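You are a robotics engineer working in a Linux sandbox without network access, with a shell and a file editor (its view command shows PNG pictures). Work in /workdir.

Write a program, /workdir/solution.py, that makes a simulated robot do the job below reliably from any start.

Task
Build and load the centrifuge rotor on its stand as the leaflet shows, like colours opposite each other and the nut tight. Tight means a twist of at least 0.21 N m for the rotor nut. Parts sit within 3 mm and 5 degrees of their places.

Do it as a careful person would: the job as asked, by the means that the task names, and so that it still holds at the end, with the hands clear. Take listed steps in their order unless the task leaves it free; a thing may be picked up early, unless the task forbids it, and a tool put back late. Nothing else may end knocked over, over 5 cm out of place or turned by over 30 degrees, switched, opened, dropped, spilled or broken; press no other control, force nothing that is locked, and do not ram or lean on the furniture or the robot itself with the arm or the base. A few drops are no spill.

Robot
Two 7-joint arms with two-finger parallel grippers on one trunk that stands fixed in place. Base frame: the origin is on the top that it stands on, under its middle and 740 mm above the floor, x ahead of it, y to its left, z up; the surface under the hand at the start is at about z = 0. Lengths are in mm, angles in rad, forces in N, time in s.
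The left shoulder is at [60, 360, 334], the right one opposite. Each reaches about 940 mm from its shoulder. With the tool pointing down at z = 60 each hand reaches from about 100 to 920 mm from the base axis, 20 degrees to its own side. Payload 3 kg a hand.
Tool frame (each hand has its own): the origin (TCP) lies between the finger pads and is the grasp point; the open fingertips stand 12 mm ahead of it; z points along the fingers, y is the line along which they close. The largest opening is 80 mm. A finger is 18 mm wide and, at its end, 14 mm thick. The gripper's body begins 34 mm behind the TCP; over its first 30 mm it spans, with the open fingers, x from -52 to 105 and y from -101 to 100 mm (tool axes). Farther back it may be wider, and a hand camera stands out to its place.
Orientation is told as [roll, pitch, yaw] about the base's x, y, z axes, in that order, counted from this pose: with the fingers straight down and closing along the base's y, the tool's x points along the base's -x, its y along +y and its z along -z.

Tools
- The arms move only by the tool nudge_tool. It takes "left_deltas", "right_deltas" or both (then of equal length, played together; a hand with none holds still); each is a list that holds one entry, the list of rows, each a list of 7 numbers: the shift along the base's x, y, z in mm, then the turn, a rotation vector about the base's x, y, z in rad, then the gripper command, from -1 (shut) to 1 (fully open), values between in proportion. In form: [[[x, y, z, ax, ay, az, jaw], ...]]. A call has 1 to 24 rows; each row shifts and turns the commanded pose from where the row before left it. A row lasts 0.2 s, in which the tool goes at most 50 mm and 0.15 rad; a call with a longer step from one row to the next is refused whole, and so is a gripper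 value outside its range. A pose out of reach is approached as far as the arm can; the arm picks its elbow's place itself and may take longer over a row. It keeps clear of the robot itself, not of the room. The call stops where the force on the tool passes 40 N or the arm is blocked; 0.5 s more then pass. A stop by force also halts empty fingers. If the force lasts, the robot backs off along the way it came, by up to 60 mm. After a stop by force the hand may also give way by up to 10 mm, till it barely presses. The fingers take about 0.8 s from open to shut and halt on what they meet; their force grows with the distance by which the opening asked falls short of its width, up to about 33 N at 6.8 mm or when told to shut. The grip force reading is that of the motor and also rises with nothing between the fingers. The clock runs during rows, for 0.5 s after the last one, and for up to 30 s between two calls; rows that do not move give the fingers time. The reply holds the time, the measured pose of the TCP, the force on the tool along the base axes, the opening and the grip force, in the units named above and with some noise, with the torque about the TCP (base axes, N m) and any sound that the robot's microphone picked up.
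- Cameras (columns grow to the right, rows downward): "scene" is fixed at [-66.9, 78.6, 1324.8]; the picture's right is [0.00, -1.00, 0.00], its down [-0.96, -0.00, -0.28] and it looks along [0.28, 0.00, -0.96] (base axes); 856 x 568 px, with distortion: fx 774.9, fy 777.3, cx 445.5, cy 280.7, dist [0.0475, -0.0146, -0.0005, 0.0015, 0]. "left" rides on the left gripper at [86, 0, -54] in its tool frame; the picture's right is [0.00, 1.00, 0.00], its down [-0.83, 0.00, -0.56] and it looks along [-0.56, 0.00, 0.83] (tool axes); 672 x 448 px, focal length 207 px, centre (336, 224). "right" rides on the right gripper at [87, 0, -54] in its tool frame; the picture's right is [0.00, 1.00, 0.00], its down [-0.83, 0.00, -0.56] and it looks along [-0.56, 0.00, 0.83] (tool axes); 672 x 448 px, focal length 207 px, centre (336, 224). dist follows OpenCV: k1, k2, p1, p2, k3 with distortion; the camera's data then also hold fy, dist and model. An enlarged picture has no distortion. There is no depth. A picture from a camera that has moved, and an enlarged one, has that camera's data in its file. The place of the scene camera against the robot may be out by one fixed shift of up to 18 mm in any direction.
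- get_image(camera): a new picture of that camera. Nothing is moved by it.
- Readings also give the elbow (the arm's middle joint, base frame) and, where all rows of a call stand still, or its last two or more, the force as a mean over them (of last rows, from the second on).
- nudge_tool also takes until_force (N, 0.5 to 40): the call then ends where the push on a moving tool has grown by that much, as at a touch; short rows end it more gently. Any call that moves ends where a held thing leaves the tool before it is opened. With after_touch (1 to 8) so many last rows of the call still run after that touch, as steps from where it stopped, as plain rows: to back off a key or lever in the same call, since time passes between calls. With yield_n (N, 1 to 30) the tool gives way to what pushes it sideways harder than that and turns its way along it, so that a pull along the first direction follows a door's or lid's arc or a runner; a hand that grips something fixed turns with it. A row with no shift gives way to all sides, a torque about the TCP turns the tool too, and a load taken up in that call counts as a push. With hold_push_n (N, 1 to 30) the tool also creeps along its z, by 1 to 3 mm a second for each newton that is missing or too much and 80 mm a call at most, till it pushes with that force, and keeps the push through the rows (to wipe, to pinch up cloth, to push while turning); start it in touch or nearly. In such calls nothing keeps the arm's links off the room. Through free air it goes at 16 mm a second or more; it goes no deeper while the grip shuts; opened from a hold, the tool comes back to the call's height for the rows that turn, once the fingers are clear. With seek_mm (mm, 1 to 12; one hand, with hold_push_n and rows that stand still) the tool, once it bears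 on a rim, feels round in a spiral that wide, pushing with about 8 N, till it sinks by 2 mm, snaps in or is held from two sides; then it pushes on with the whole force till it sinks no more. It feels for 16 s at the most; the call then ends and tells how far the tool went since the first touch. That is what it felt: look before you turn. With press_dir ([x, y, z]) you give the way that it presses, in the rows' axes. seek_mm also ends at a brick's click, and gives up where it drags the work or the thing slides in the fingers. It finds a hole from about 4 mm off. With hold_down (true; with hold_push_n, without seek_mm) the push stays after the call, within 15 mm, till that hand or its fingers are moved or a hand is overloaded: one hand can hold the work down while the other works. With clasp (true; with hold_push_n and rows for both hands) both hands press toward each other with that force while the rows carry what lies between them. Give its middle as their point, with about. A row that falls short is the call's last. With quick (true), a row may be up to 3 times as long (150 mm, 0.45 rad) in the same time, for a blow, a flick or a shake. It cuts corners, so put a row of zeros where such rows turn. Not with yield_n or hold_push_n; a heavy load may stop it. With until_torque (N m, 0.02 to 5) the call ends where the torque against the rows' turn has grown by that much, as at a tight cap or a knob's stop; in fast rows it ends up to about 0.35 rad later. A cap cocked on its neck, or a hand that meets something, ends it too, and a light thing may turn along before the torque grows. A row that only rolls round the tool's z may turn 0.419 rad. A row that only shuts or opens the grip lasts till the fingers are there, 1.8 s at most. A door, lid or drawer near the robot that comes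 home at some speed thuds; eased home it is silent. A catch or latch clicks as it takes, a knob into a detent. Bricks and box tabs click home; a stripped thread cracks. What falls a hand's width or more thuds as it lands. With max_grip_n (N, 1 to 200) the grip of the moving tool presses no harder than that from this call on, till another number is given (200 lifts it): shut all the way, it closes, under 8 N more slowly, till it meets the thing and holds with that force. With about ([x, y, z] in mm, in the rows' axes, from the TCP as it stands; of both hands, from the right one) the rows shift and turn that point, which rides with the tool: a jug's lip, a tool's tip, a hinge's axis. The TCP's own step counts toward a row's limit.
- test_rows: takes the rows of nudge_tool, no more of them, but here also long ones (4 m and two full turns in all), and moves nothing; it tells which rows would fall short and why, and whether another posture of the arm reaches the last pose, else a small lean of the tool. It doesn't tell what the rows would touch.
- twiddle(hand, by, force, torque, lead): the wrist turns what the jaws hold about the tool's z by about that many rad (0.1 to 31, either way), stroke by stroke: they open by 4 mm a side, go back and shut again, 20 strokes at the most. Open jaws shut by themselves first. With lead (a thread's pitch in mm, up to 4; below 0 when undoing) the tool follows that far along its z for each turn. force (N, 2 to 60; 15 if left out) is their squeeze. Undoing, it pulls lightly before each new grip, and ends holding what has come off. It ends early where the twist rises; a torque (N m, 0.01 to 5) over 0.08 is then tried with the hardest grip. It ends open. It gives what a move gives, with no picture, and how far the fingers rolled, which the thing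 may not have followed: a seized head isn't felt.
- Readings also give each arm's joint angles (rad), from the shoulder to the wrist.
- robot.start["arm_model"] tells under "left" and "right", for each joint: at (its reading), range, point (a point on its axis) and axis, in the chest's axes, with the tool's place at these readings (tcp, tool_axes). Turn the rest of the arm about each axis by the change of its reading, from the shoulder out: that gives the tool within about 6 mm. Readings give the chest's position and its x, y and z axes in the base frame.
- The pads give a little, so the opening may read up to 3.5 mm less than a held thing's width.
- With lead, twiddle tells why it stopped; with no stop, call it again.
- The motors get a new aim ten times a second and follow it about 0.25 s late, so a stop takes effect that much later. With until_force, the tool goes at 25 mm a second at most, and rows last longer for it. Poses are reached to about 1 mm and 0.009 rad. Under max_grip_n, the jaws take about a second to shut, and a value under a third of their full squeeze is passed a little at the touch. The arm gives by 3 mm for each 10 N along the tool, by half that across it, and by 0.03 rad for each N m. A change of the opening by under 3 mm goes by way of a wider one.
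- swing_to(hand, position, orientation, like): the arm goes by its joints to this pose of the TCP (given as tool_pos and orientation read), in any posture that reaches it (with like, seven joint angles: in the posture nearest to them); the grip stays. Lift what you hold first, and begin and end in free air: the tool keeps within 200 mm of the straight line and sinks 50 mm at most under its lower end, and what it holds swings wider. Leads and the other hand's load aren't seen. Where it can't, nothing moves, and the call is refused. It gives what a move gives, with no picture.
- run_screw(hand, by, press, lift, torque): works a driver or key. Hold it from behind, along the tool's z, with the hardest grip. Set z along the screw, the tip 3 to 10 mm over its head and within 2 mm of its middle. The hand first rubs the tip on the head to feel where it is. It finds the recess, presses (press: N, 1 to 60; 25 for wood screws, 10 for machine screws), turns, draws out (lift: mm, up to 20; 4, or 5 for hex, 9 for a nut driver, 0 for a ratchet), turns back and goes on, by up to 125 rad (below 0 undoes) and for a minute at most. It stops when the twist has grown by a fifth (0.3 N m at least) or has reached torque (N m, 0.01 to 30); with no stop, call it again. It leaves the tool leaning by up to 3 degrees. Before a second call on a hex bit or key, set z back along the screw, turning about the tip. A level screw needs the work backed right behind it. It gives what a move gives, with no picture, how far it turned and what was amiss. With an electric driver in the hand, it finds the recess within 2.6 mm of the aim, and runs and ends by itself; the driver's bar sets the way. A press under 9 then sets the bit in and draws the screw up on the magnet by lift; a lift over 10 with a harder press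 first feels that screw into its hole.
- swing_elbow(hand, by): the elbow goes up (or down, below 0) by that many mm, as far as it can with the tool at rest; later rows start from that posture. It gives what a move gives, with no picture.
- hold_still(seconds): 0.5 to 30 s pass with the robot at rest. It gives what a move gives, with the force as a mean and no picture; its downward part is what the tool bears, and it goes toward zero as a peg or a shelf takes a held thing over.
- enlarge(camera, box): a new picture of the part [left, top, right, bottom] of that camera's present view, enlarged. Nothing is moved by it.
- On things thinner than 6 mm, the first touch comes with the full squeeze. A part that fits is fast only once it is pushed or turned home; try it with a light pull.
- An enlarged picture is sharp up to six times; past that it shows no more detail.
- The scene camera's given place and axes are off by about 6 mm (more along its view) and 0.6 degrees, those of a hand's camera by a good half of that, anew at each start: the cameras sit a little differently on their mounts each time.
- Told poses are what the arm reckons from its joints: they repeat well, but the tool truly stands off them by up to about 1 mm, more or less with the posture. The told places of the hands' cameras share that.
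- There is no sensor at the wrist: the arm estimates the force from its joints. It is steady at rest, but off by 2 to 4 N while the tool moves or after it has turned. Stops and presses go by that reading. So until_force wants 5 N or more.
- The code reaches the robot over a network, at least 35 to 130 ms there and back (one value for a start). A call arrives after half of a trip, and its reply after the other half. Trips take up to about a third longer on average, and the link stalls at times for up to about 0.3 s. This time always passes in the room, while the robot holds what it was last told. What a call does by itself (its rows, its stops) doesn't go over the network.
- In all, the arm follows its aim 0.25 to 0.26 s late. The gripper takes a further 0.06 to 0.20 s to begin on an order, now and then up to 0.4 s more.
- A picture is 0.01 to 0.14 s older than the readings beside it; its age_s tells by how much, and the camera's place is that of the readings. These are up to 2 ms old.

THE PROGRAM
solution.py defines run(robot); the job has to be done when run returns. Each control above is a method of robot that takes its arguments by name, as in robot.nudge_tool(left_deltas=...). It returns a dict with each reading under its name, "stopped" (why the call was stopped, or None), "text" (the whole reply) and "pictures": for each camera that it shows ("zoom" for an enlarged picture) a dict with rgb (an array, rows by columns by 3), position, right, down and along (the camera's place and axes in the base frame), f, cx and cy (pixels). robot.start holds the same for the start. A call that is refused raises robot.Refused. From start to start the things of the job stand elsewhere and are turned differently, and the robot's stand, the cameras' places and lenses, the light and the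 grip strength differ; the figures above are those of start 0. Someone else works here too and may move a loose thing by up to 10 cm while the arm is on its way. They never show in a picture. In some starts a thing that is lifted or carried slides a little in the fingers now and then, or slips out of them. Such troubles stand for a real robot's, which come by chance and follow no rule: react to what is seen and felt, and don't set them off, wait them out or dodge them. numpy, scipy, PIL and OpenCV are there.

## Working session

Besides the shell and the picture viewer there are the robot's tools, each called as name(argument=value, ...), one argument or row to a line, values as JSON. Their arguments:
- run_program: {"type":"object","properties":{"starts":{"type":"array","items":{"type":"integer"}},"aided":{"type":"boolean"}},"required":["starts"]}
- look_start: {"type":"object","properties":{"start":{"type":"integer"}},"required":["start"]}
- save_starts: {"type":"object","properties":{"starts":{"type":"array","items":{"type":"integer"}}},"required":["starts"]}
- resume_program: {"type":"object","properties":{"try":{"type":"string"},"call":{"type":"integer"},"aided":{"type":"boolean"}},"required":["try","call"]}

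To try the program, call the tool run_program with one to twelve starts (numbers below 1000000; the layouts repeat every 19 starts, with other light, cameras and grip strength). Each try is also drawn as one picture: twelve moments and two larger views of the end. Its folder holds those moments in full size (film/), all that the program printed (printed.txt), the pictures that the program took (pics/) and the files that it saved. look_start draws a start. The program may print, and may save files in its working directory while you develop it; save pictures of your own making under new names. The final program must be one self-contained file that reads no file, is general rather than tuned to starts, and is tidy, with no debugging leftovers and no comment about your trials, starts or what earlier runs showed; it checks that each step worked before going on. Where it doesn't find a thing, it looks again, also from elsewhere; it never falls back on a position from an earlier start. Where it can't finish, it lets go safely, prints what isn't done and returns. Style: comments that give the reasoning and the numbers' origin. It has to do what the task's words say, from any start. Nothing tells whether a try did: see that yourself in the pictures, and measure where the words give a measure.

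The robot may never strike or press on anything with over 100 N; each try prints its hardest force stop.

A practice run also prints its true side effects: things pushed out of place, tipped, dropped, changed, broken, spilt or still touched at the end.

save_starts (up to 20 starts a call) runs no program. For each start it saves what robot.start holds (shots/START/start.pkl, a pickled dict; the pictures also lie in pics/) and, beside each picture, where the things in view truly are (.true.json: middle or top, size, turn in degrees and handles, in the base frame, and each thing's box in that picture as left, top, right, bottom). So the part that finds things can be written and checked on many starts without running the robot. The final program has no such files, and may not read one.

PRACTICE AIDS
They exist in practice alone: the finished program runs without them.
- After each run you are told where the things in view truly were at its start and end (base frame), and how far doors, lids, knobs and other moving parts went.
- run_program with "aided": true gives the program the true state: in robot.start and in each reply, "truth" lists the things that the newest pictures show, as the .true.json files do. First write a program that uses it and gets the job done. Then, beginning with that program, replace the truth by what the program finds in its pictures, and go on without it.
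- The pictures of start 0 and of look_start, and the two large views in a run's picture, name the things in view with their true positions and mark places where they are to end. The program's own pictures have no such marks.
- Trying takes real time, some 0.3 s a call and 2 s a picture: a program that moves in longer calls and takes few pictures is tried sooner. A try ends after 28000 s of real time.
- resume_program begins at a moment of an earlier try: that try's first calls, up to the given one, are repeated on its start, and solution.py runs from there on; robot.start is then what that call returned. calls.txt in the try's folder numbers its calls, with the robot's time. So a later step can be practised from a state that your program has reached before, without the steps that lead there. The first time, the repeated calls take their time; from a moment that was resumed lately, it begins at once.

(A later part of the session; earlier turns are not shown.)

```bash
cd /workdir && cat src/50_arm.py src/60_plan.py
```

```text
# ------------------------------------------------------------------------------------------------
# Arms: kinematics, shape and motion
# ------------------------------------------------------------------------------------------------

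FINGERTIP = 12.0  # the fingertips stand this far ahead of the TCP

# The shut fingers in the tool frame: 18 wide, 14 thick at the tip and thicker toward the root.
FINGERS = np.vstack([rod((x, s * 7, 5), (x, s * 7, -5), 7, 10) for s in (1, -1) for x in (3, -3)]
                    + [rod((0, s * 12, -18), (0, s * 17, -30), 10, 14) for s in (1, -1)])


def finger_balls(opening):
    """The fingers at an opening (or at a stack of them)."""
    return FINGERS + np.multiply.outer(opening / 2, np.sign(FINGERS) * [0, 1, 0, 0])


# The gripper in the tool frame, from its stated extent and a side picture: body, the box on its
# back, camera with its stalk, and wrist flange.
GRIPPER = np.vstack(
    [rod((s * x, -88, z), (s * x, 88, z), r, 18) for s in (1, -1) for x, z, r in
     ((9, -48, 14), (16, -68, 16), (16, -86, 16))]
    + [rod((-42, y, -50), (-42, y, -72), 11, 11) for y in (7, -7)]
    + [rod((86, 0, -54), (86, 0, -54), 22, 1), rod((65, 0, -68), (32, 0, -87), 10, 15),
       rod((0, -62, -118), (0, 62, -118), 32, 32), rod((0, 0, -130), (0, 0, -170), 46, 20)])


def carried(balls, position, axes):
    """Centres of balls that ride on a pose (or on a stack of poses)."""
    return position[..., None, :] + balls[..., :3] @ np.swapaxes(axes, -1, -2)


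class Chain:
    """One arm's kinematics, from robot.start, and its links as balls. Postures may be stacked."""

    def __init__(self, start, name):
        model, chest = start["arm_model"][name], np.array(start["chest position"])
        self.side = 1 if name == "left" else -1
        self.at, self.range = np.array(model["at"]), np.array(model["range"])
        self.axis, self.point = unit(np.array(model["axis"])), np.array(model["point"]) + chest
        self.tcp = np.array(model["tcp"]) + chest
        self.tool = Rotation.from_matrix(np.array(model["tool_axes"]).T).as_matrix()
        self.shoulder = self.point[0]

        # Link sizes are read off the pictures. The arms mirror each other, so the housings that
        # stand out along joints 2, 4 and 6 change sides.
        shoulder, upper, elbow, wrist = self.point[1:5]
        out2, out4, out6 = -self.side * self.axis[[1, 3, 5]]
        upper = shoulder + 170 * unit(upper - shoulder)
        back = self.axis[4] * np.sign(self.axis[4] @ (elbow - wrist))
        foot = shoulder - 274 * UP

        def tool(*point):
            return self.tcp + self.tool @ point

        rods = [(0, foot - 85 * X, foot, 72), (0, foot, shoulder - 180 * UP, 62),
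                (1, shoulder - 170 * UP, shoulder - 68 * out2, 60), (2, shoulder + 68 * out2, upper, 60),
                (3, upper, elbow + 50 * out4, 60), (4, elbow - 52 * out4, wrist + 270 * back, 60),
                (5, wrist + 270 * back, wrist + 215 * back, 55),
                (5, wrist + 200 * back + 60 * out6, wrist + 60 * back + 90 * out6, 36),
                (5, wrist + 85 * out6, wrist + 30 * out6, 47), (6, wrist - 10 * out6, tool(0, 0, -207), 48),
                (6, tool(0, 0, -245), tool(0, 0, -170), 46), (7, tool(0, 0, -160), tool(0, 0, -125), 46),
                (7, tool(0, -74, -66), tool(0, 74, -66), 34), (7, tool(0, -62, -112), tool(0, 62, -112), 32),
                (7, tool(87, 0, -54), tool(30, 0, -85), 20), (7, tool(-30, 0, -60), tool(-30, 0, -60), 24),
                (7, tool(0, -52, -12), tool(0, 52, -12), 18)]
        strings = [rod(a, b, r, 0.75 * r) for _, a, b, r in rods]
        self.link = np.concatenate([[link] * len(s) for (link, *_), s in zip(rods, strings)])
        self.centre, self.radius = np.vstack(strings)[:, :3], np.vstack(strings)[:, 3]

    def frames(self, q):
        """Rotation and shift of links 0 to 7 against where they were at the start."""
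        q = np.asarray(q, float)
        rotations = [np.broadcast_to(np.eye(3), (*q.shape[:-1], 3, 3))]
        shifts = [np.zeros((*q.shape[:-1], 3))]
        for i in range(7):
            cross, angle = np.cross(np.eye(3), self.axis[i]), (q[..., i] - self.at[i])[..., None, None]
            joint = np.eye(3) + np.sin(angle) * cross + (1 - np.cos(angle)) * (cross @ cross)
            shifts.append(shifts[-1] + apply(rotations[-1], self.point[i] - joint @ self.point[i]))
            rotations.append(rotations[-1] @ joint)
        return np.stack(rotations, -3), np.stack(shifts, -2)

    def pose(self, q):
        rotation, shift = self.frames(q)
        return rotation[..., 7, :, :] @ self.tcp + shift[..., 7, :], rotation[..., 7, :, :] @ self.tool

    def balls(self, q):
        rotation, shift = self.frames(q)
        return apply(rotation[..., self.link, :, :], self.centre) + shift[..., self.link, :]

    def mid_links(self, q):
        """Centres and radii of the balls between shoulder and gripper."""
        links = (self.link >= 3) & (self.link <= 6)
        return self.balls(q)[..., links, :], self.radius[links]

    def solve(self, position, axes, seed, rounds=40):
        """The posture for a pose, by least joint motion from seed, which is how nudge_tool moves too."""
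        q, lever = np.array(seed, float), 300.0  # a radian counts as much as 300 mm
        for _ in range(rounds):
            rotation, shift = self.frames(q)
            tcp = rotation[..., 7, :, :] @ self.tcp + shift[..., 7, :]
            miss = np.concatenate(
                [position - tcp, lever * turn_between(rotation[..., 7, :, :] @ self.tool, axes)], -1)
            size = length(miss)
            if size.max() < 0.05:
                break
            axis = apply(rotation[..., :7, :, :], self.axis)
            point = apply(rotation[..., :7, :, :], self.point) + shift[..., :7, :]
            jacobian = np.concatenate([np.cross(axis, tcp[..., None, :] - point), lever * axis], -1)
            step = miss * np.minimum(1, 80 / np.maximum(size, 1e-9))[..., None]
            damped = np.swapaxes(jacobian, -1, -2) @ jacobian + 25 * np.eye(6)
            q += (jacobian @ np.linalg.solve(damped, step[..., None]))[..., 0]
        return q, size < 0.5

    def slack(self, q):
        """Distance to the nearest joint stop. An elbow straighter than 0.7 rad counts as at its stop."""
        stops = np.minimum(q - self.range[:, 0], self.range[:, 1] - q).min(-1)
        return np.minimum(stops, q[..., 3] - 0.7)

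    def roll_left(self, q):
        """How far the last joint can still turn the tool clockwise, as seen from behind it."""
        return self.range[6, 1] - q[..., 6] if self.axis[6] @ self.tool[:, 2] > 0 else q[..., 6] - self.range[6, 0]

    def plain(self, position, axes):
        """A seed for the plain posture: elbow up, and the arm in the upright plane through the tool."""
        way = bearing(position - self.shoulder)
        roll = wrap(self.side * (bearing(-axes[..., 0]) - way) - self.range[6].mean()) + self.range[6].mean()
        seed = np.zeros((*roll.shape, 7)) + [0, 0, 0, 2.3, 0, 0.85, 0]
        seed[..., 0], seed[..., 6] = -self.side * way, roll
        return seed

    def parked(self, work):
        """Upper arm upright and the hand high ahead; the shoulder shows its slim side to `work`."""
        way = work - self.shoulder
        twist = -self.side * bearing(way) if length(way[:2]) < 350 else 0.0
        return np.array([twist, 0, -twist, 1.35, 0, np.pi - 1.35, 0])


def gap(a, a_radius, b, b_radius):
    """Least distance between two sets of balls."""
    square = (a ** 2).sum(-1)[..., :, None] + (b ** 2).sum(-1)[..., None, :] - 2 * a @ np.swapaxes(b, -1, -2)
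    return (np.sqrt(np.maximum(square, 0)) - a_radius[:, None] - b_radius).min((-1, -2))


class Hand:
    """One arm with its gripper and camera. Its attributes follow the newest readings."""

    def __init__(self, robot, name):
        self.robot, self.name, self.chain = robot, name, Chain(robot.start, name)
        self.mount = np.zeros(6)  # the camera's error on its mount, in its own axes
        self.other = None         # the other Hand
        self.held = None          # the Part in the fingers, posed in the tool frame
        self.unsure = False       # whether it may sit there otherwise
        self.pinch = 0.0          # the opening at which the fingers met it
        self.read(robot.start)
        self.opening = min(self.width, 80.0)  # the opening asked for
        self.lens = robot.start["pictures"][name]
        eye, axes = View(self.lens).told
        self.camera = (eye - self.position) @ self.axes, self.axes.T @ axes

    def read(self, reply):
        self.position = np.array(reply[self.name + "_tool_pos"], float)
        self.axes = Rotation.from_euler("xyz", reply[self.name + "_orientation"]).as_matrix() @ tool_axes(0)
        self.q = np.array(reply[self.name + "_joint angles"], float)
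        self.width = reply[self.name + "_gripper_width"]
        if self.held and (self.width < self.pinch - 8 or "left the tool" in (reply["stopped"] or "")):
            name, self.held = self.held.kind.name, None
            raise Setback(f"the {name} has slipped out of the fingers")
        return reply

    def rows(self, rows, **options):
        rows = [[*map(float, row), float(self.opening / 40 - 1)] for row in rows]
        return self.read(self.robot.nudge_tool(**{self.name + "_deltas": [rows]}, **options))

    def rest(self):
        """Let the arm settle, so that the readings hold for a picture taken next."""
        return self.rows(np.zeros((1, 6)))

    def jaws(self, opening):
        self.opening = float(np.clip(opening, 0, 80))
        self.rest()

    def shut_on(self, kind, play=0):
        """Shut the fingers on a part as wide as its top round. The pads give: the opening reads up to 3.5 mm less."""
        self.jaws(0)
        self.pinch = self.width
        if not -4.5 - play < self.width - 2 * kind.radius < 1.5 + play:
            raise Setback(f"the fingers did not close on the {kind.name}")

    def glide(self, position, axes=None, step=20.0, **options):
        """Move in a straight line and let the arm settle. Returns why it was stopped, if it was."""
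        change = np.concatenate([position - self.position,
                                 np.zeros(3) if axes is None else turn_between(self.axes, axes)])
        count = max(1, int(np.ceil(length(change[:3]) / step)), int(np.ceil(length(change[3:]) / 0.1)))
        rows = [change / count] * count + [np.zeros(6)]
        for first in range(0, len(rows), 24):
            stopped = self.rows(rows[first:first + 24], **options)["stopped"]
            if stopped:
                return stopped
        return None

    def move(self, position, axes=None, step=20.0):
        """A glide through free air, which has to arrive.

        Rows count from the commanded pose, which a push leaves some mm off the true one: a second glide mends that.
        """
        for _ in range(2):
            stopped = self.glide(position, axes, step)
            if stopped:
                raise Setback(f"the {self.name} hand was stopped ({stopped})")
            if length(self.position - position) < 4:
                return
        raise Setback(f"the {self.name} hand did not arrive")

    def swing(self, goal, depth=0):
        """Go straight in joint space. What swing_to refuses is tried in halves, and a refused quarter by a glide."""
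        position, axes = self.chain.pose(goal)
        angles = Rotation.from_matrix(axes @ tool_axes(0).T).as_euler("xyz")
        try:
            reply = self.read(self.robot.swing_to(hand=self.name, position=position.tolist(),
                                                  orientation=angles.tolist(), like=goal.tolist()))
        except self.robot.Refused:
            if depth >= 2:
                return self.move(position, axes)
            self.swing((self.q + goal) / 2, depth + 1)
            return self.swing(goal, depth + 1)
        short = length(self.position - position) > 8
        if reply["stopped"] or short and depth > 2:
            raise Setback(f"the {self.name} arm did not arrive ({reply['stopped'] or 'it fell short'})")
        if short:
            self.swing(goal, 3)

    def placed(self, picture):
        """The picture with its camera's place reckoned from the tool's.

        The told place is off by some 1.5 mm along the base's axes, which is no error of the mount.
        """
        return dict(picture, position=self.position + self.axes @ self.camera[0])

    def wide(self):
        arms = [np.column_stack([hand.chain.balls(hand.q), hand.chain.radius]) for hand in (self, self.other)]
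        return Overview(self.placed(self.robot.get_image(camera=self.name)["pictures"][self.name]), self.mount,
                        np.vstack([arms[0][self.chain.link <= 5], arms[1]]))

    def fingers(self):
        """The fingers as a thing that hides edges, with 1 mm to spare all round."""
        y = self.width / 2 - 1
        return Part(screen(Block((-10, y, -34), (10, y + 18, 13)), Block((-10, -y - 18, -34), (10, -y, 13))),
                    self.position, self.axes)

    def load(self):
        """The held part where it is now."""
        return Part(self.held.kind, self.position + self.axes @ self.held.position, self.axes @ self.held.axes)

    def load_balls(self):
        """Balls that cover the held part, in the tool frame; for an unsure one, however it has swung about the TCP."""
        balls = self.held.balls()
        return np.array([[0, 0, 0, (length(balls[:, :3]) + balls[:, 3]).max()]]) if self.unsure else balls

    def take(self, part, unsure=False):
        """Note a part, posed in the base frame, as the one in the fingers."""
        self.held = Part(part.kind, (part.position - self.position) @ self.axes, self.axes.T @ part.axes)
        self.unsure = unsure

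    def pose_for(self, position, axes):
        """The tool's pose (or poses) that put the held part at this one."""
        tool = axes @ self.held.axes.T
        return position - tool @ self.held.position, tool

    def zoom(self, points, margin):
        """An enlarged picture of these points and `margin` mm around them."""
        right, down, along = (self.axes @ self.camera[1]).T
        whole = View(self.placed(dict(self.lens, right=right, down=down, along=along)), self.mount)
        points = np.reshape(points, (-1, 3))
        pixels, pad = whole.project(points), margin * whole.scale(points)[:, None]
        low, high = (pixels - pad).min(0), (pixels + pad).max(0)
        half = whole.size / 2 * np.clip(((high - low) / whole.size).max(), 1 / 6, 0.95)  # sharp up to 6 times
        middle = np.clip((low + high) / 2, half, whole.size - half)
        box = [int(v) for v in (*(middle - half), *(middle + half))]
        return View(self.placed(self.robot.enlarge(camera=self.name, box=box)["pictures"]["zoom"]), self.mount)


# ------------------------------------------------------------------------------------------------
# Planning: postures and paths that keep clear of the room and of the robot
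# ------------------------------------------------------------------------------------------------

ROOM_GAP = 15.0   # kept from things on the way: the survey is good to a few mm, a path to about 10
ROBOT_GAP = 10.0  # the robot itself halts where an arm's balls are some 3 mm from its own shoulder
OTHER_ARM = 15.0  # and this much sooner at the other arm
JOINT_SLACK = 0.03


def robot_gap(hand, q, other_q):
    """Least distance of the arm from its own shoulder and from the other arm."""
    chain, other = hand.chain, hand.other.chain
    balls, near, far = chain.balls(q), chain.link <= 2, chain.link >= 5
    return np.minimum(gap(balls[..., near, :], chain.radius[near], balls[..., far, :], chain.radius[far]),
                      gap(balls, chain.radius, other.balls(other_q), other.radius) - OTHER_ARM)


def route(hand, goal, bench, rng):
    """Postures from the present one to `goal`, each reached from the last in a straight joint move."""
    chain, other = hand.chain, hand.other.chain
    gripper = np.vstack([GRIPPER, finger_balls(hand.width)])
    load = hand.load_balls() if hand.held else gripper[-1:]

    def margins(q):
        """Gaps from the room, from the feet, from load to arms and between the arms; joint slack; minus the lean."""
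        position, axes = chain.pose(q)
        borne = carried(load, position, axes), load[:, 3]
        moving = chain.mid_links(q), (carried(gripper, position, axes), gripper[:, 3]), borne
        upper = chain.link <= 4
        arms = (chain.balls(q)[..., upper, :], chain.radius[upper]), (other.balls(hand.other.q), other.radius)
        return np.stack([np.min([bench.gap(*balls) for balls in moving], 0),
                         np.min([bench.foot_gap(*balls) for balls in moving], 0),
                         np.min([gap(*borne, *balls) for balls in arms], 0),
                         robot_gap(hand, q, hand.other.q), chain.slack(q), -lean(-axes[..., 2])], -1)

    # Tight ends loosen a demand only next to themselves. The tool leans by 1 rad, or little more than at an end.
    ends = np.array([hand.q, goal])
    at_ends = margins(ends)
    wanted = np.array([ROOM_GAP, ROBOT_GAP, ROOM_GAP, ROBOT_GAP, JOINT_SLACK, min(-1, at_ends[:, -1].min() - 0.2)])
    lack = np.maximum(wanted - at_ends + [2, 1, 1, 2, 0.01, 0.02], 0)

    def free(a, b):
        q = np.linspace(a, b, int(np.abs(b - a).max() / 0.035) + 2)
        nearness = np.clip(2 - np.abs(q[:, None] - ends).max(-1) / 0.25, 0, 1)
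        return bool(np.all(margins(q) >= wanted - (nearness[..., None] * lack).max(1)))

    def pruned(path):
        kept = [0]
        while kept[-1] < len(path) - 1:
            kept.append(next(j for j in range(len(path) - 1, kept[-1], -1)
                             if j == kept[-1] + 1 or free(path[kept[-1]], path[j])))
        return [path[j] for j in kept[1:]]

    # Mostly it is enough to rise at both ends.
    position, axes = chain.pose(ends)
    for height in (0, 150, 220, 290, 360):
        raised, found = chain.solve(np.maximum(position, [-np.inf, -np.inf, height]), axes, ends)
        path = [ends[0], *raised, goal]
        if found.all() and all(free(a, b) for a, b in zip(path, path[1:])):
            return pruned(path)
    # Else two random trees grow from the ends till they meet (RRT-Connect).
    trees = [([ends[0]], [None]), ([ends[1]], [None])]

    def grow(tree, aim):
        nodes, parents = tree
        nearest = int(length(np.array(nodes) - aim).argmin())
        way = aim - nodes[nearest]
        node = nodes[nearest] + way * min(1, 0.5 / max(length(way), 1e-9))
        if not free(nodes[nearest], node):
            return None
        nodes.append(node)
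        parents.append(nearest)
        return node

    def branch(tree):
        index, nodes = len(tree[0]) - 1, []
        while index is not None:
            nodes.append(tree[0][index])
            index = tree[1][index]
        return nodes

    for attempt in range(3000):
        mine, theirs = trees[attempt % 2], trees[1 - attempt % 2]
        aim = ends[0] + rng.uniform(-0.1, 1.1) * (ends[1] - ends[0]) + rng.normal(0, rng.choice([0.3, 0.8]), 7)
        node = reached = grow(mine, aim)
        while reached is not None:
            reached = grow(theirs, node)
            if reached is not None and np.allclose(reached, node):
                return pruned(branch(trees[0])[::-1] + branch(trees[1])[1:])
    raise Setback(f"no clear path for the {hand.name} arm")


def travel(hand, goal, bench, rng):
    """Go to a posture. Long legs are cut up, so that swing_to stays on the path that was checked."""
    if np.abs(goal - hand.q).max() < 0.02:
        return
    for stop in route(hand, goal, bench, rng):
        pieces = int(np.ceil((np.abs(stop - hand.q) / [0.9, 0.7, 0.9, 0.7, 0.9, 0.9, 2.5]).max()))
        for posture in np.linspace(hand.q, stop, pieces + 1)[1:]:
            hand.swing(posture)


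def worry(value, least, easy):
    """A cost that is 0 from `easy` up, 1 at `least` and infinite below."""
    return np.where(value < least, np.inf, np.clip((easy - value) / (easy - least), 0, 1) ** 2)


def postures(hand, stations, axes, extra, bench, rng, wild):
    """Cost the ways in which an arm can pass straight through each row of TCP stations.

    stations is (ways, points, 3), axes (ways, 3, 3) and extra a cost that each way comes with.
    Plain postures are tried, or, with `wild`, a thousand with the elbow or wrist swung round:
    only those reach the ground next to a shoulder. Returns costs, way numbers and postures.
    """
    chain, way = hand.chain, np.arange(len(stations))
    if wild:
        liking = np.exp(extra.min() - extra)
        way = rng.choice(way, 1000, p=liking / liking.sum())
    q = chain.plain(stations[way, 0], axes[way])
    if wild:
        swivel, flip = rng.normal(0, 0.7, len(way)), rng.uniform(-2.8, 2.8, len(way)) * (rng.random(len(way)) < 0.6)
        q += np.outer(swivel, [1, 0, -1, 0, 0, 0, 0]) + np.outer(flip, [0, 0, 0, 0, 1, 0, -1])
        q += rng.normal(0, 0.25, q.shape)
        q[:, 5] -= 0.3 * np.abs(flip)
    path = []
    for i in range(stations.shape[1]):
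        q, found = chain.solve(stations[way, i], axes[way], q)
        if i == 0:
            q = wrap(q - chain.range.mean(1)) + chain.range.mean(1)
        keep = found & (chain.slack(q) >= JOINT_SLACK)
        way, q, path = way[keep], q[keep], [p[keep] for p in (*path, q)]
        if not len(way):
            return np.zeros(0), way, None
    path = np.stack(path, 1)
    other_q = hand.other.chain.parked(stations[0, 0])
    oddness = np.abs(path[:, 0] - chain.plain(stations[way, 0], axes[way])) @ [0.3, 0, 0.3, 0, 0.8, 0, 0]
    links = chain.mid_links(path)
    cost = (extra[way] + oddness + 0.05 * path[:, 0, 6] ** 2 + 1.5 * worry(chain.slack(path).min(1), JOINT_SLACK, 0.3)
            + 3 * worry(batched(lambda q: robot_gap(hand, q, other_q), path, 30).min(1), ROBOT_GAP, 40)
            + 3 * worry(bench.gap(*links).min(1), ROOM_GAP, 50) + 3 * worry(bench.foot_gap(*links).min(1), 0, 15))
    return cost, way, path


Way = collections.namedtuple("Way", "hand number postures cost")


def choose(hands, stations, axes, extra, bench, rng):
    """The cheapest Way, with its postures at the stations, or None if there is no way at all."""
    usable = np.flatnonzero(np.isfinite(extra))
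    best, lowest = None, np.inf
    for wild in (False, True, True) if len(usable) else ():
        for hand in hands:
            cost, way, path = postures(hand, stations[usable], axes[usable], extra[usable], bench, rng, wild)
            if len(cost) and cost.min() < lowest:
                lowest = cost.min()
                best = Way(hand, usable[way[cost.argmin()]], path[cost.argmin()], lowest)
        if lowest < extra[usable].min() + 1.2:  # an odd posture would hardly do better
            break
    return best
```

```bash
cd /workdir && sed -n 1,300p src/70_job.py
```

```text
# ------------------------------------------------------------------------------------------------
# The job
# ------------------------------------------------------------------------------------------------

HOVER = 45.0      # the hand looks at a part from this far above its grip
FINGER_GAP = 8.0  # open fingers stand this far off a part
LEAD = 1.25       # the spindle's thread is M8
STROKE = 3.0      # the wrist's turn on the nut; under half a turn, as a glide goes back the short way round
ROLL_SPARE = 0.4  # kept from the wrist's stop, near which the other joints take over and pull the tool aside
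TIGHT = 0.4       # N m: about twice the 0.21 asked for, and far under the 1.4 that turn the stand on the bench
PROOFS = (0.3, 0.27, 0.24)  # N m: the nut is tight if it bears one of these in a slow pull
LIKE = 0.35       # a fit with less likeness is not believed: true ones have 0.5 to 0.9, false ones under 0.25
ROUGH = 14.0      # the cost of a rough grip: more than that of any proper one with room to spare
TRIES = 8         # at each step

# The left hand's lookouts (x, y, yaw), 300 mm up; the right one's mirror them. The camera looks
# along the tool's -x, so yaw 0 shows the far side of the bench and a half turn the near side.
LOOKOUTS = [(420, 30, 0), (450, 330, 0), (450, 330, -3.1), (340, 60, -3.1), (235, 110, -3.1)]

# The tool's leans at a grip. Past 26 degrees one way or 48 the other, the gripper meets the bench.
PITCHES = np.radians([0, 13, -13, 26, -26, 37, -37, 48, -48])
SKEWS = np.radians([0, 20, -20, 40, -40])  # at more, a lying bucket doesn't fit between the open fingers


class Step:
    """A line of the leaflet: a part of some kind goes onto a host.

    seat is the place of the part's foot in the host's axes, and entry how far it slides down to get there.
    """

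    def __init__(self, kind, host, seat, entry):
        self.kind, self.host, self.seat, self.entry = kind, host, seat, entry
        self.part = Part(kind, host.at(seat), host.axes)  # the part as it will sit
        self.tries = 0  # how often a part has been brought over the seat

    def met_by(self, part):
        """Whether a part, as it was seen, is down in the seat and in its middle.

        The plays of yoke, bucket and adapter can add up to 4 mm, which no further try may take out.
        """
        miss = part.top - self.part.top
        return abs(miss[2]) < 2.5 and length(miss[:2]) < 2 + self.tries


def leaflet(stand):
    """The steps in order. Buckets hang by their flanges. Adapters are sleeves: a tube stands on its bucket's floor."""
    yoke = Step(YOKE, stand, 100 * UP, 46)
    buckets = [Step(BUCKET, yoke.part, ring - 63 * UP, 73) for ring in RINGS]
    reds = [Step(RED, bucket.part, 51 * UP, 34) for bucket in buckets[1::2]]
    greens = [Step(GREEN, bucket.part, 51 * UP, 34) for bucket in buckets[::2]]
    tubes = [Step(TUBE, red.part, -45 * UP, 91) for red in reds]
    return [yoke, Step(WASHER, yoke.part, 28 * UP, 18), Step(NUT, yoke.part, 36 * UP, 10),
            *buckets, *reds, *greens, *tubes]


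def spin(part, angle):
    """The freedom to turn about the upright, for the parts on which it shows."""
    return turns(angle * UP) if part.kind.square or part.lying else []


def opening_for(kind, aside=0.0):
    """The opening that clears a part which is `aside` mm off the middle between the fingers."""
    return np.minimum(2 * (kind.radius + FINGER_GAP + np.abs(aside)), 80)


def hand_room(bench, opening, positions, axes, without, rise):
    """Least distance of the opened hand from other things, at each pose and on the way straight up."""
    gaps = []
    for height in np.arange(0, rise + 1, 12):
        body = carried(GRIPPER, positions + height * UP, axes), GRIPPER[:, 3]
        fingers = carried(finger_balls(opening), positions + height * UP, axes), FINGERS[:, 3]
        gaps += [bench.gap(*body), bench.gap(*fingers, without, table=False),
                 bench.foot_gap(*body), bench.foot_gap(*fingers)]
    return np.min(gaps, 0)


def on_bench(part):
    return part.lying or part.position[2] < 2


Grip = collections.namedtuple("Grip", "position axes opening aside skew rough cost")


def grips(part):
    """The ways to grip a part, as a Grip of stacks.

    A proper grip is on the round at the top, best with upright fingers; washer and nut go on with
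    no others. In a corner these two can be gripped from `aside`: one finger sweeps them out.
    A part that lies in a tight spot can be seized `along` its shank, or a short one by its ends, if need
    be at a `skew` that the pads take out as they shut. Such a `rough` grip serves to get it into the open.
    """
    kind, axis, flat = part.kind, part.axes[:, 2], part.kind in (WASHER, NUT)
    if part.lying:
        seizes = [(0, 0.5), (np.pi / 2, 0.5)] if kind.height < 60 else [(0, 0.25), (0, 0.5), (0, 0.7)]
        styles = [(0, 0, 0, 0)] + [(0, across + skew, skew, along) for across, along in seizes for skew in SKEWS]
        yaws = bearing(axis) + np.array([0, np.pi])
    else:
        styles = [(side * (36 - kind.radius), 0, 0, 0) for side in ((0, 1, -1) if flat and on_bench(part) else (0,))]
        yaws = YAWS
    yaw, pitch, aside, twist, skew, along = np.transpose(
        [(yaw, pitch, *style) for yaw, pitch, style in itertools.product(yaws, PITCHES, styles)])
    axes, rough = tool_axes(yaw + twist, pitch), along > 0
    slant = np.arccos(np.clip(-axes[:, :, 2] @ axis, -1, 1))

    def corner(angle):  # how far a leaning finger, 18 mm wide, reaches past the TCP
        return FINGERTIP * np.cos(angle) + 9 * np.abs(np.sin(angle))

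    height = np.where(rough, along * kind.height, kind.hold - FINGERTIP + corner(slant))
    position = part.at(np.outer(height, UP)) + aside[:, None] * axes[:, :, 1]
    position[:, 2] = np.maximum(position[:, 2], corner(pitch) + 1.5)
    hanging = axes[:, :, 0] @ axis < -0.55  # with the part upright the camera would hang below it
    proper = np.where(slant < 1.6, (slant > 0.1) * (5 if flat else 1.5) + 4 * slant + 3 * hanging, np.inf)
    awkward = 4 * np.abs(skew) + 2 * np.abs(pitch) + 5 * np.abs(along - 0.5)
    cost = np.where(rough, ROUGH + awkward, proper + 6 * (aside != 0))
    return Grip(position, axes, opening_for(kind, aside + 14 * np.sin(twist)), aside, skew, rough, cost)


def grip_number(part, number):
    return Grip(*(stack[number] for stack in grips(part)))


def lift(part):
    """How far a part goes straight up: one that stands in the tubes' stand or in a seat has to clear it."""
    return HOVER if on_bench(part) else 75.0


class Job:
    def __init__(self, robot):
        self.robot, self.rng, self.bench = robot, np.random.default_rng(0), Bench(robot.start)
        self.hands = left, right = Hand(robot, "left"), Hand(robot, "right")
        left.other, right.other = right, left
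        self.steps = leaflet(Part(STAND, np.zeros(3)))  # those still to do; laid out once the stand is found
        self.rounds = 0     # of looking around
        self.busy = left    # the hand last sent somewhere
        self.aim = left.position, left.axes  # the pose that it was sent to
        self.failed = []    # such poses at setbacks
        self.source = None  # the part last gripped, as it stood
        self.rough = False  # whether that grip was a rough one
        self.doubted = []   # places where a part seemed to have turned up

    # ---- getting about

    def go(self, hand, q):
        """Take one arm to a posture, with the other out of its way."""
        self.busy, self.aim, other = hand, hand.chain.pose(q), hand.other
        parked = other.chain.parked(self.aim[0])
        if np.abs(other.q - parked)[slice(None) if parked[0] else [1, 3, 5]].max() > 0.1:  # far off, any twist will do
            if length((hand.position - other.chain.shoulder)[:2]) < 260:  # a twisting shoulder sweeps its housing round
                travel(hand, hand.chain.parked(hand.position), self.bench, self.rng)
            travel(other, parked, self.bench, self.rng)
        travel(hand, q, self.bench, self.rng)

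    def reach(self, hand, position, axes):
        """Go to a pose above the work, to look from there. Tells whether there was room for that."""
        room = hand_room(self.bench, hand.width, position[None], axes[None], [], 0)
        way = choose([hand], position[None, None], axes[None], worry(room, 5, 10), self.bench, self.rng)
        if way:
            self.go(hand, way.postures[0])
            hand.rest()
        return way is not None

    def shyness(self, positions, axes):
        """A cost for poses like those in which something went wrong, so that the next try differs."""
        return sum(10.0 * (length(positions - place) < 120) * (length(turn_between(tool, axes)) < 0.3)
                   for place, tool in self.failed)

    # ---- looking

    def look_around(self):
        """Wide pictures from all lookouts. Later rounds shift them, to see behind what hid a part."""
        views, again = [], self.rounds > 0
        self.rounds += 1
        for hand in self.hands:
            for x, y, yaw in LOOKOUTS:
                shift = self.rng.uniform(-1, 1, 3) * again
                if self.reach(hand, np.array([x + 15 * shift[0], hand.chain.side * y + 50 * shift[1], 300]),
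                              tool_axes(hand.chain.side * (yaw + 0.2 * (shift[2] + abs(shift[2]))))):
                    views.append((hand, hand.wide()))
        if self.bench.stand is None:
            merit, stand = max(spot(STAND, [view for _, view in views]), key=lambda pair: pair[0], default=(0, None))
            if merit < 0.7:
                raise Setback("the rotor stand is not to be seen")
            self.bench.boxes[0][2][2] = 130  # only the spindle is higher than a tube
            stands = [self.calibrate(hand, stand) for hand in self.hands[::-1]]
            yaw = wrap(stands[0].yaw + wrap(stands[1].yaw - stands[0].yaw, np.pi / 2) / 2, np.pi / 2)
            self.lay_out(Part(STAND, np.mean([s.position for s in stands], 0), turn(yaw * UP)))
            for hand, view in views:
                view.remount(hand.mount)
        else:
            self.follow_rotor()
        wanted = {kind: sum(step.kind is kind for step in self.steps)
                  for kind in (YOKE, BUCKET, TUBE, RED, GREEN, WASHER, NUT)}
        survey([view for _, view in views], self.bench, wanted)

    def lay_out(self, stand):
        """Set all seats, filled or not, on the stand as it is."""
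        steps, done = leaflet(stand), len(self.bench.fitted)
        steps[done].tries = self.steps[0].tries
        self.bench.stand, self.bench.fitted, self.steps = stand, [step.part for step in steps[:done]], steps[done:]

    def follow_rotor(self):
        """The stand is loose on the bench and the yoke has 4 degrees of play: if they shift, the seats go along."""
        base, hand = (self.bench.fitted or [self.bench.stand])[0], self.busy
        if self.reach(hand, self.bench.stand.top + 50 * UP, tool_axes(-2.0 * hand.chain.side)):
            seen = self.examine(hand, base, shifts(12 * X, 12 * Y) + turns(0.15 * UP), margin=12)
            if seen and length(seen.at(RINGS) - base.at(RINGS)).max() > 1.5:  # less may be the picture's error
                self.lay_out(Part(STAND, seen.position * (1, 1, 0), seen.axes))

    def calibrate(self, hand, stand):
        """Find the camera's error on its mount, together with the stand's place, which is returned.

        Turning the hand over the spindle swings the camera's error round while the stand stays put.
        """
        marks, unknown, side = [], np.zeros(9), hand.chain.side

        def placed(values):
            return stand.moved(np.array([*values[6:8], 0, 0, 0, values[8]]), stand.position)

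        def misses(values):
            """Springs hold the mount, 4 times as stiff as its stated error asks, since a view's marks err together."""
            for mark in marks:
                mark.view.remount(values[:6])
            return np.concatenate([4 * values[:6] / [4, 4, 4, 0.005, 0.005, 0.005],
                                   *(mark.misses(placed(values), 3) for mark in marks)])

        for offset, yaw in (((0, 0, 250), -2.9), ((0, 0, 178), -2.9), ((0, 0, 178), -1.7),
                            ((0, 0, 178), -0.5), ((0, 0, 178), 0.7), ((30, 70 * side, 220), 0)):
            if not self.reach(hand, placed(unknown).position + offset, tool_axes(side * yaw)):
                continue
            view = hand.zoom(placed(unknown).at([*itertools.product((70, -70), (70, -70), [0]), 146 * UP]), 12)
            seen, like = fit(placed(unknown), view, shifts(9 * X, 9 * Y, 7 * UP), fine=turns(*0.03 * np.eye(3)))
            if like > LIKE:
                marks.append(Marks(view, seen, seen.outline(view), 2))
                unknown = least_squares(misses, unknown, x_scale=[1, 1, 1, 0.005, 0.005, 0.005, 1, 1, 0.01]).x
                hand.mount = unknown[:6]
        if len(marks) < 4:
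            raise Setback(f"the {hand.name} camera could not be calibrated")
        return placed(unknown)

    def examine(self, hand, part, freedoms, fine=(), margin=8):
        """A part as a close picture shows it, or None if it isn't there."""
        others = [hand.fingers(), *self.bench.screens(part)]
        if hand.held and hand.held.kind is not part.kind:
            others.append(hand.load())
        seen, like = fit(part, hand.zoom(part.corners(), margin), freedoms, others, fine=fine)
        return seen if like > LIKE else None

    def sightings(self, hand, step):
        """What is in a seat or just above it (None for nothing), as seen from one side after another."""
        raised = step.part.moved(np.array([0, 0, 3, 0, 0, 0]), step.part.top)
        for yaw in (-0.4, -2.0, -3.1):
            if self.reach(hand, step.part.top + 70 * UP, tool_axes(hand.chain.side * yaw)):
                yield self.examine(hand, raised, shifts(3 * X, 3 * Y, 8 * UP), spin(raised, 0.03))

    # ---- picking

    def plan_pick(self, part, bench):
        """The best way to grip and lift a part, or None."""
        grip, draw = grips(part), bench.off_feet(part)
        room = np.min([hand_room(bench, grip.opening, grip.position + share * draw, grip.axes, [part], lift(part))
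                       for share in ((0, 0.5, 1) if draw.any() else (0,))], 0)
        extra = grip.cost + 4 * worry(room, 0, 22) + 8 * worry(room, 0, 6) + self.shyness(grip.position, grip.axes)
        stations = grip.position[:, None] + [HOVER * UP, np.zeros(3), draw + lift(part) * UP]
        return choose(self.hands, stations, grip.axes, extra, bench, self.rng)

    def grip(self, part, way):
        """Go to a part, see exactly where it is and shut the fingers on it."""
        hand, kind = way.hand, part.kind
        self.go(hand, way.postures[0])
        hand.jaws(grip_number(part, way.number).opening)
        news = [p for p in strangers(hand.wide(), self.bench, part.position)
                if all(length(p.position - place) > 15 for place in self.doubted)]
        self.doubted += [p.position for p in news]
        play, angle = (15, 0.35) if part.lying else (8, 0.08)  # how far the survey may be out
        seen = None if news else self.examine(hand, part, shifts(play * X, play * Y) + spin(part, angle), margin=play)
        if seen is None:
            self.bench.missed += [] if news else [part.top]
            raise Setback(f"things have been moved near the {kind.name}")
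        grip = grip_number(seen, way.number)
        over = 2 * kind.radius + 10 if part.lying else kind.height - kind.hold + 22
        hand.move(grip.position + over * UP, grip.axes)
        hand.glide(grip.position, grip.axes, step=8, until_force=8)
        if length(hand.position - grip.position) > 3:
            raise Setback(f"the fingers did not get down to the {kind.name}")
        hand.shut_on(kind, play=12 * grip.rough)  # a shank is up to 10 mm thinner, and a skew adds as much
        self.source = seen.moved(np.concatenate([grip.aside * grip.axes[:, 1], grip.skew * UP]), grip.position)
        self.rough = grip.rough
        hand.take(self.source, unsure=grip.rough)

    def pick(self, parts):
        """Grip and lift the first of these loose parts that a hand can get at. Returns the hand."""
        for part in parts:
            way = self.plan_pick(part, self.bench)
            if way:
                self.grip(part, way)
                self.bench.loose.remove(part)
                hand, draw = way.hand, self.bench.off_feet(self.source)
                if draw.any():
                    hand.move(hand.position + draw, step=5)
```

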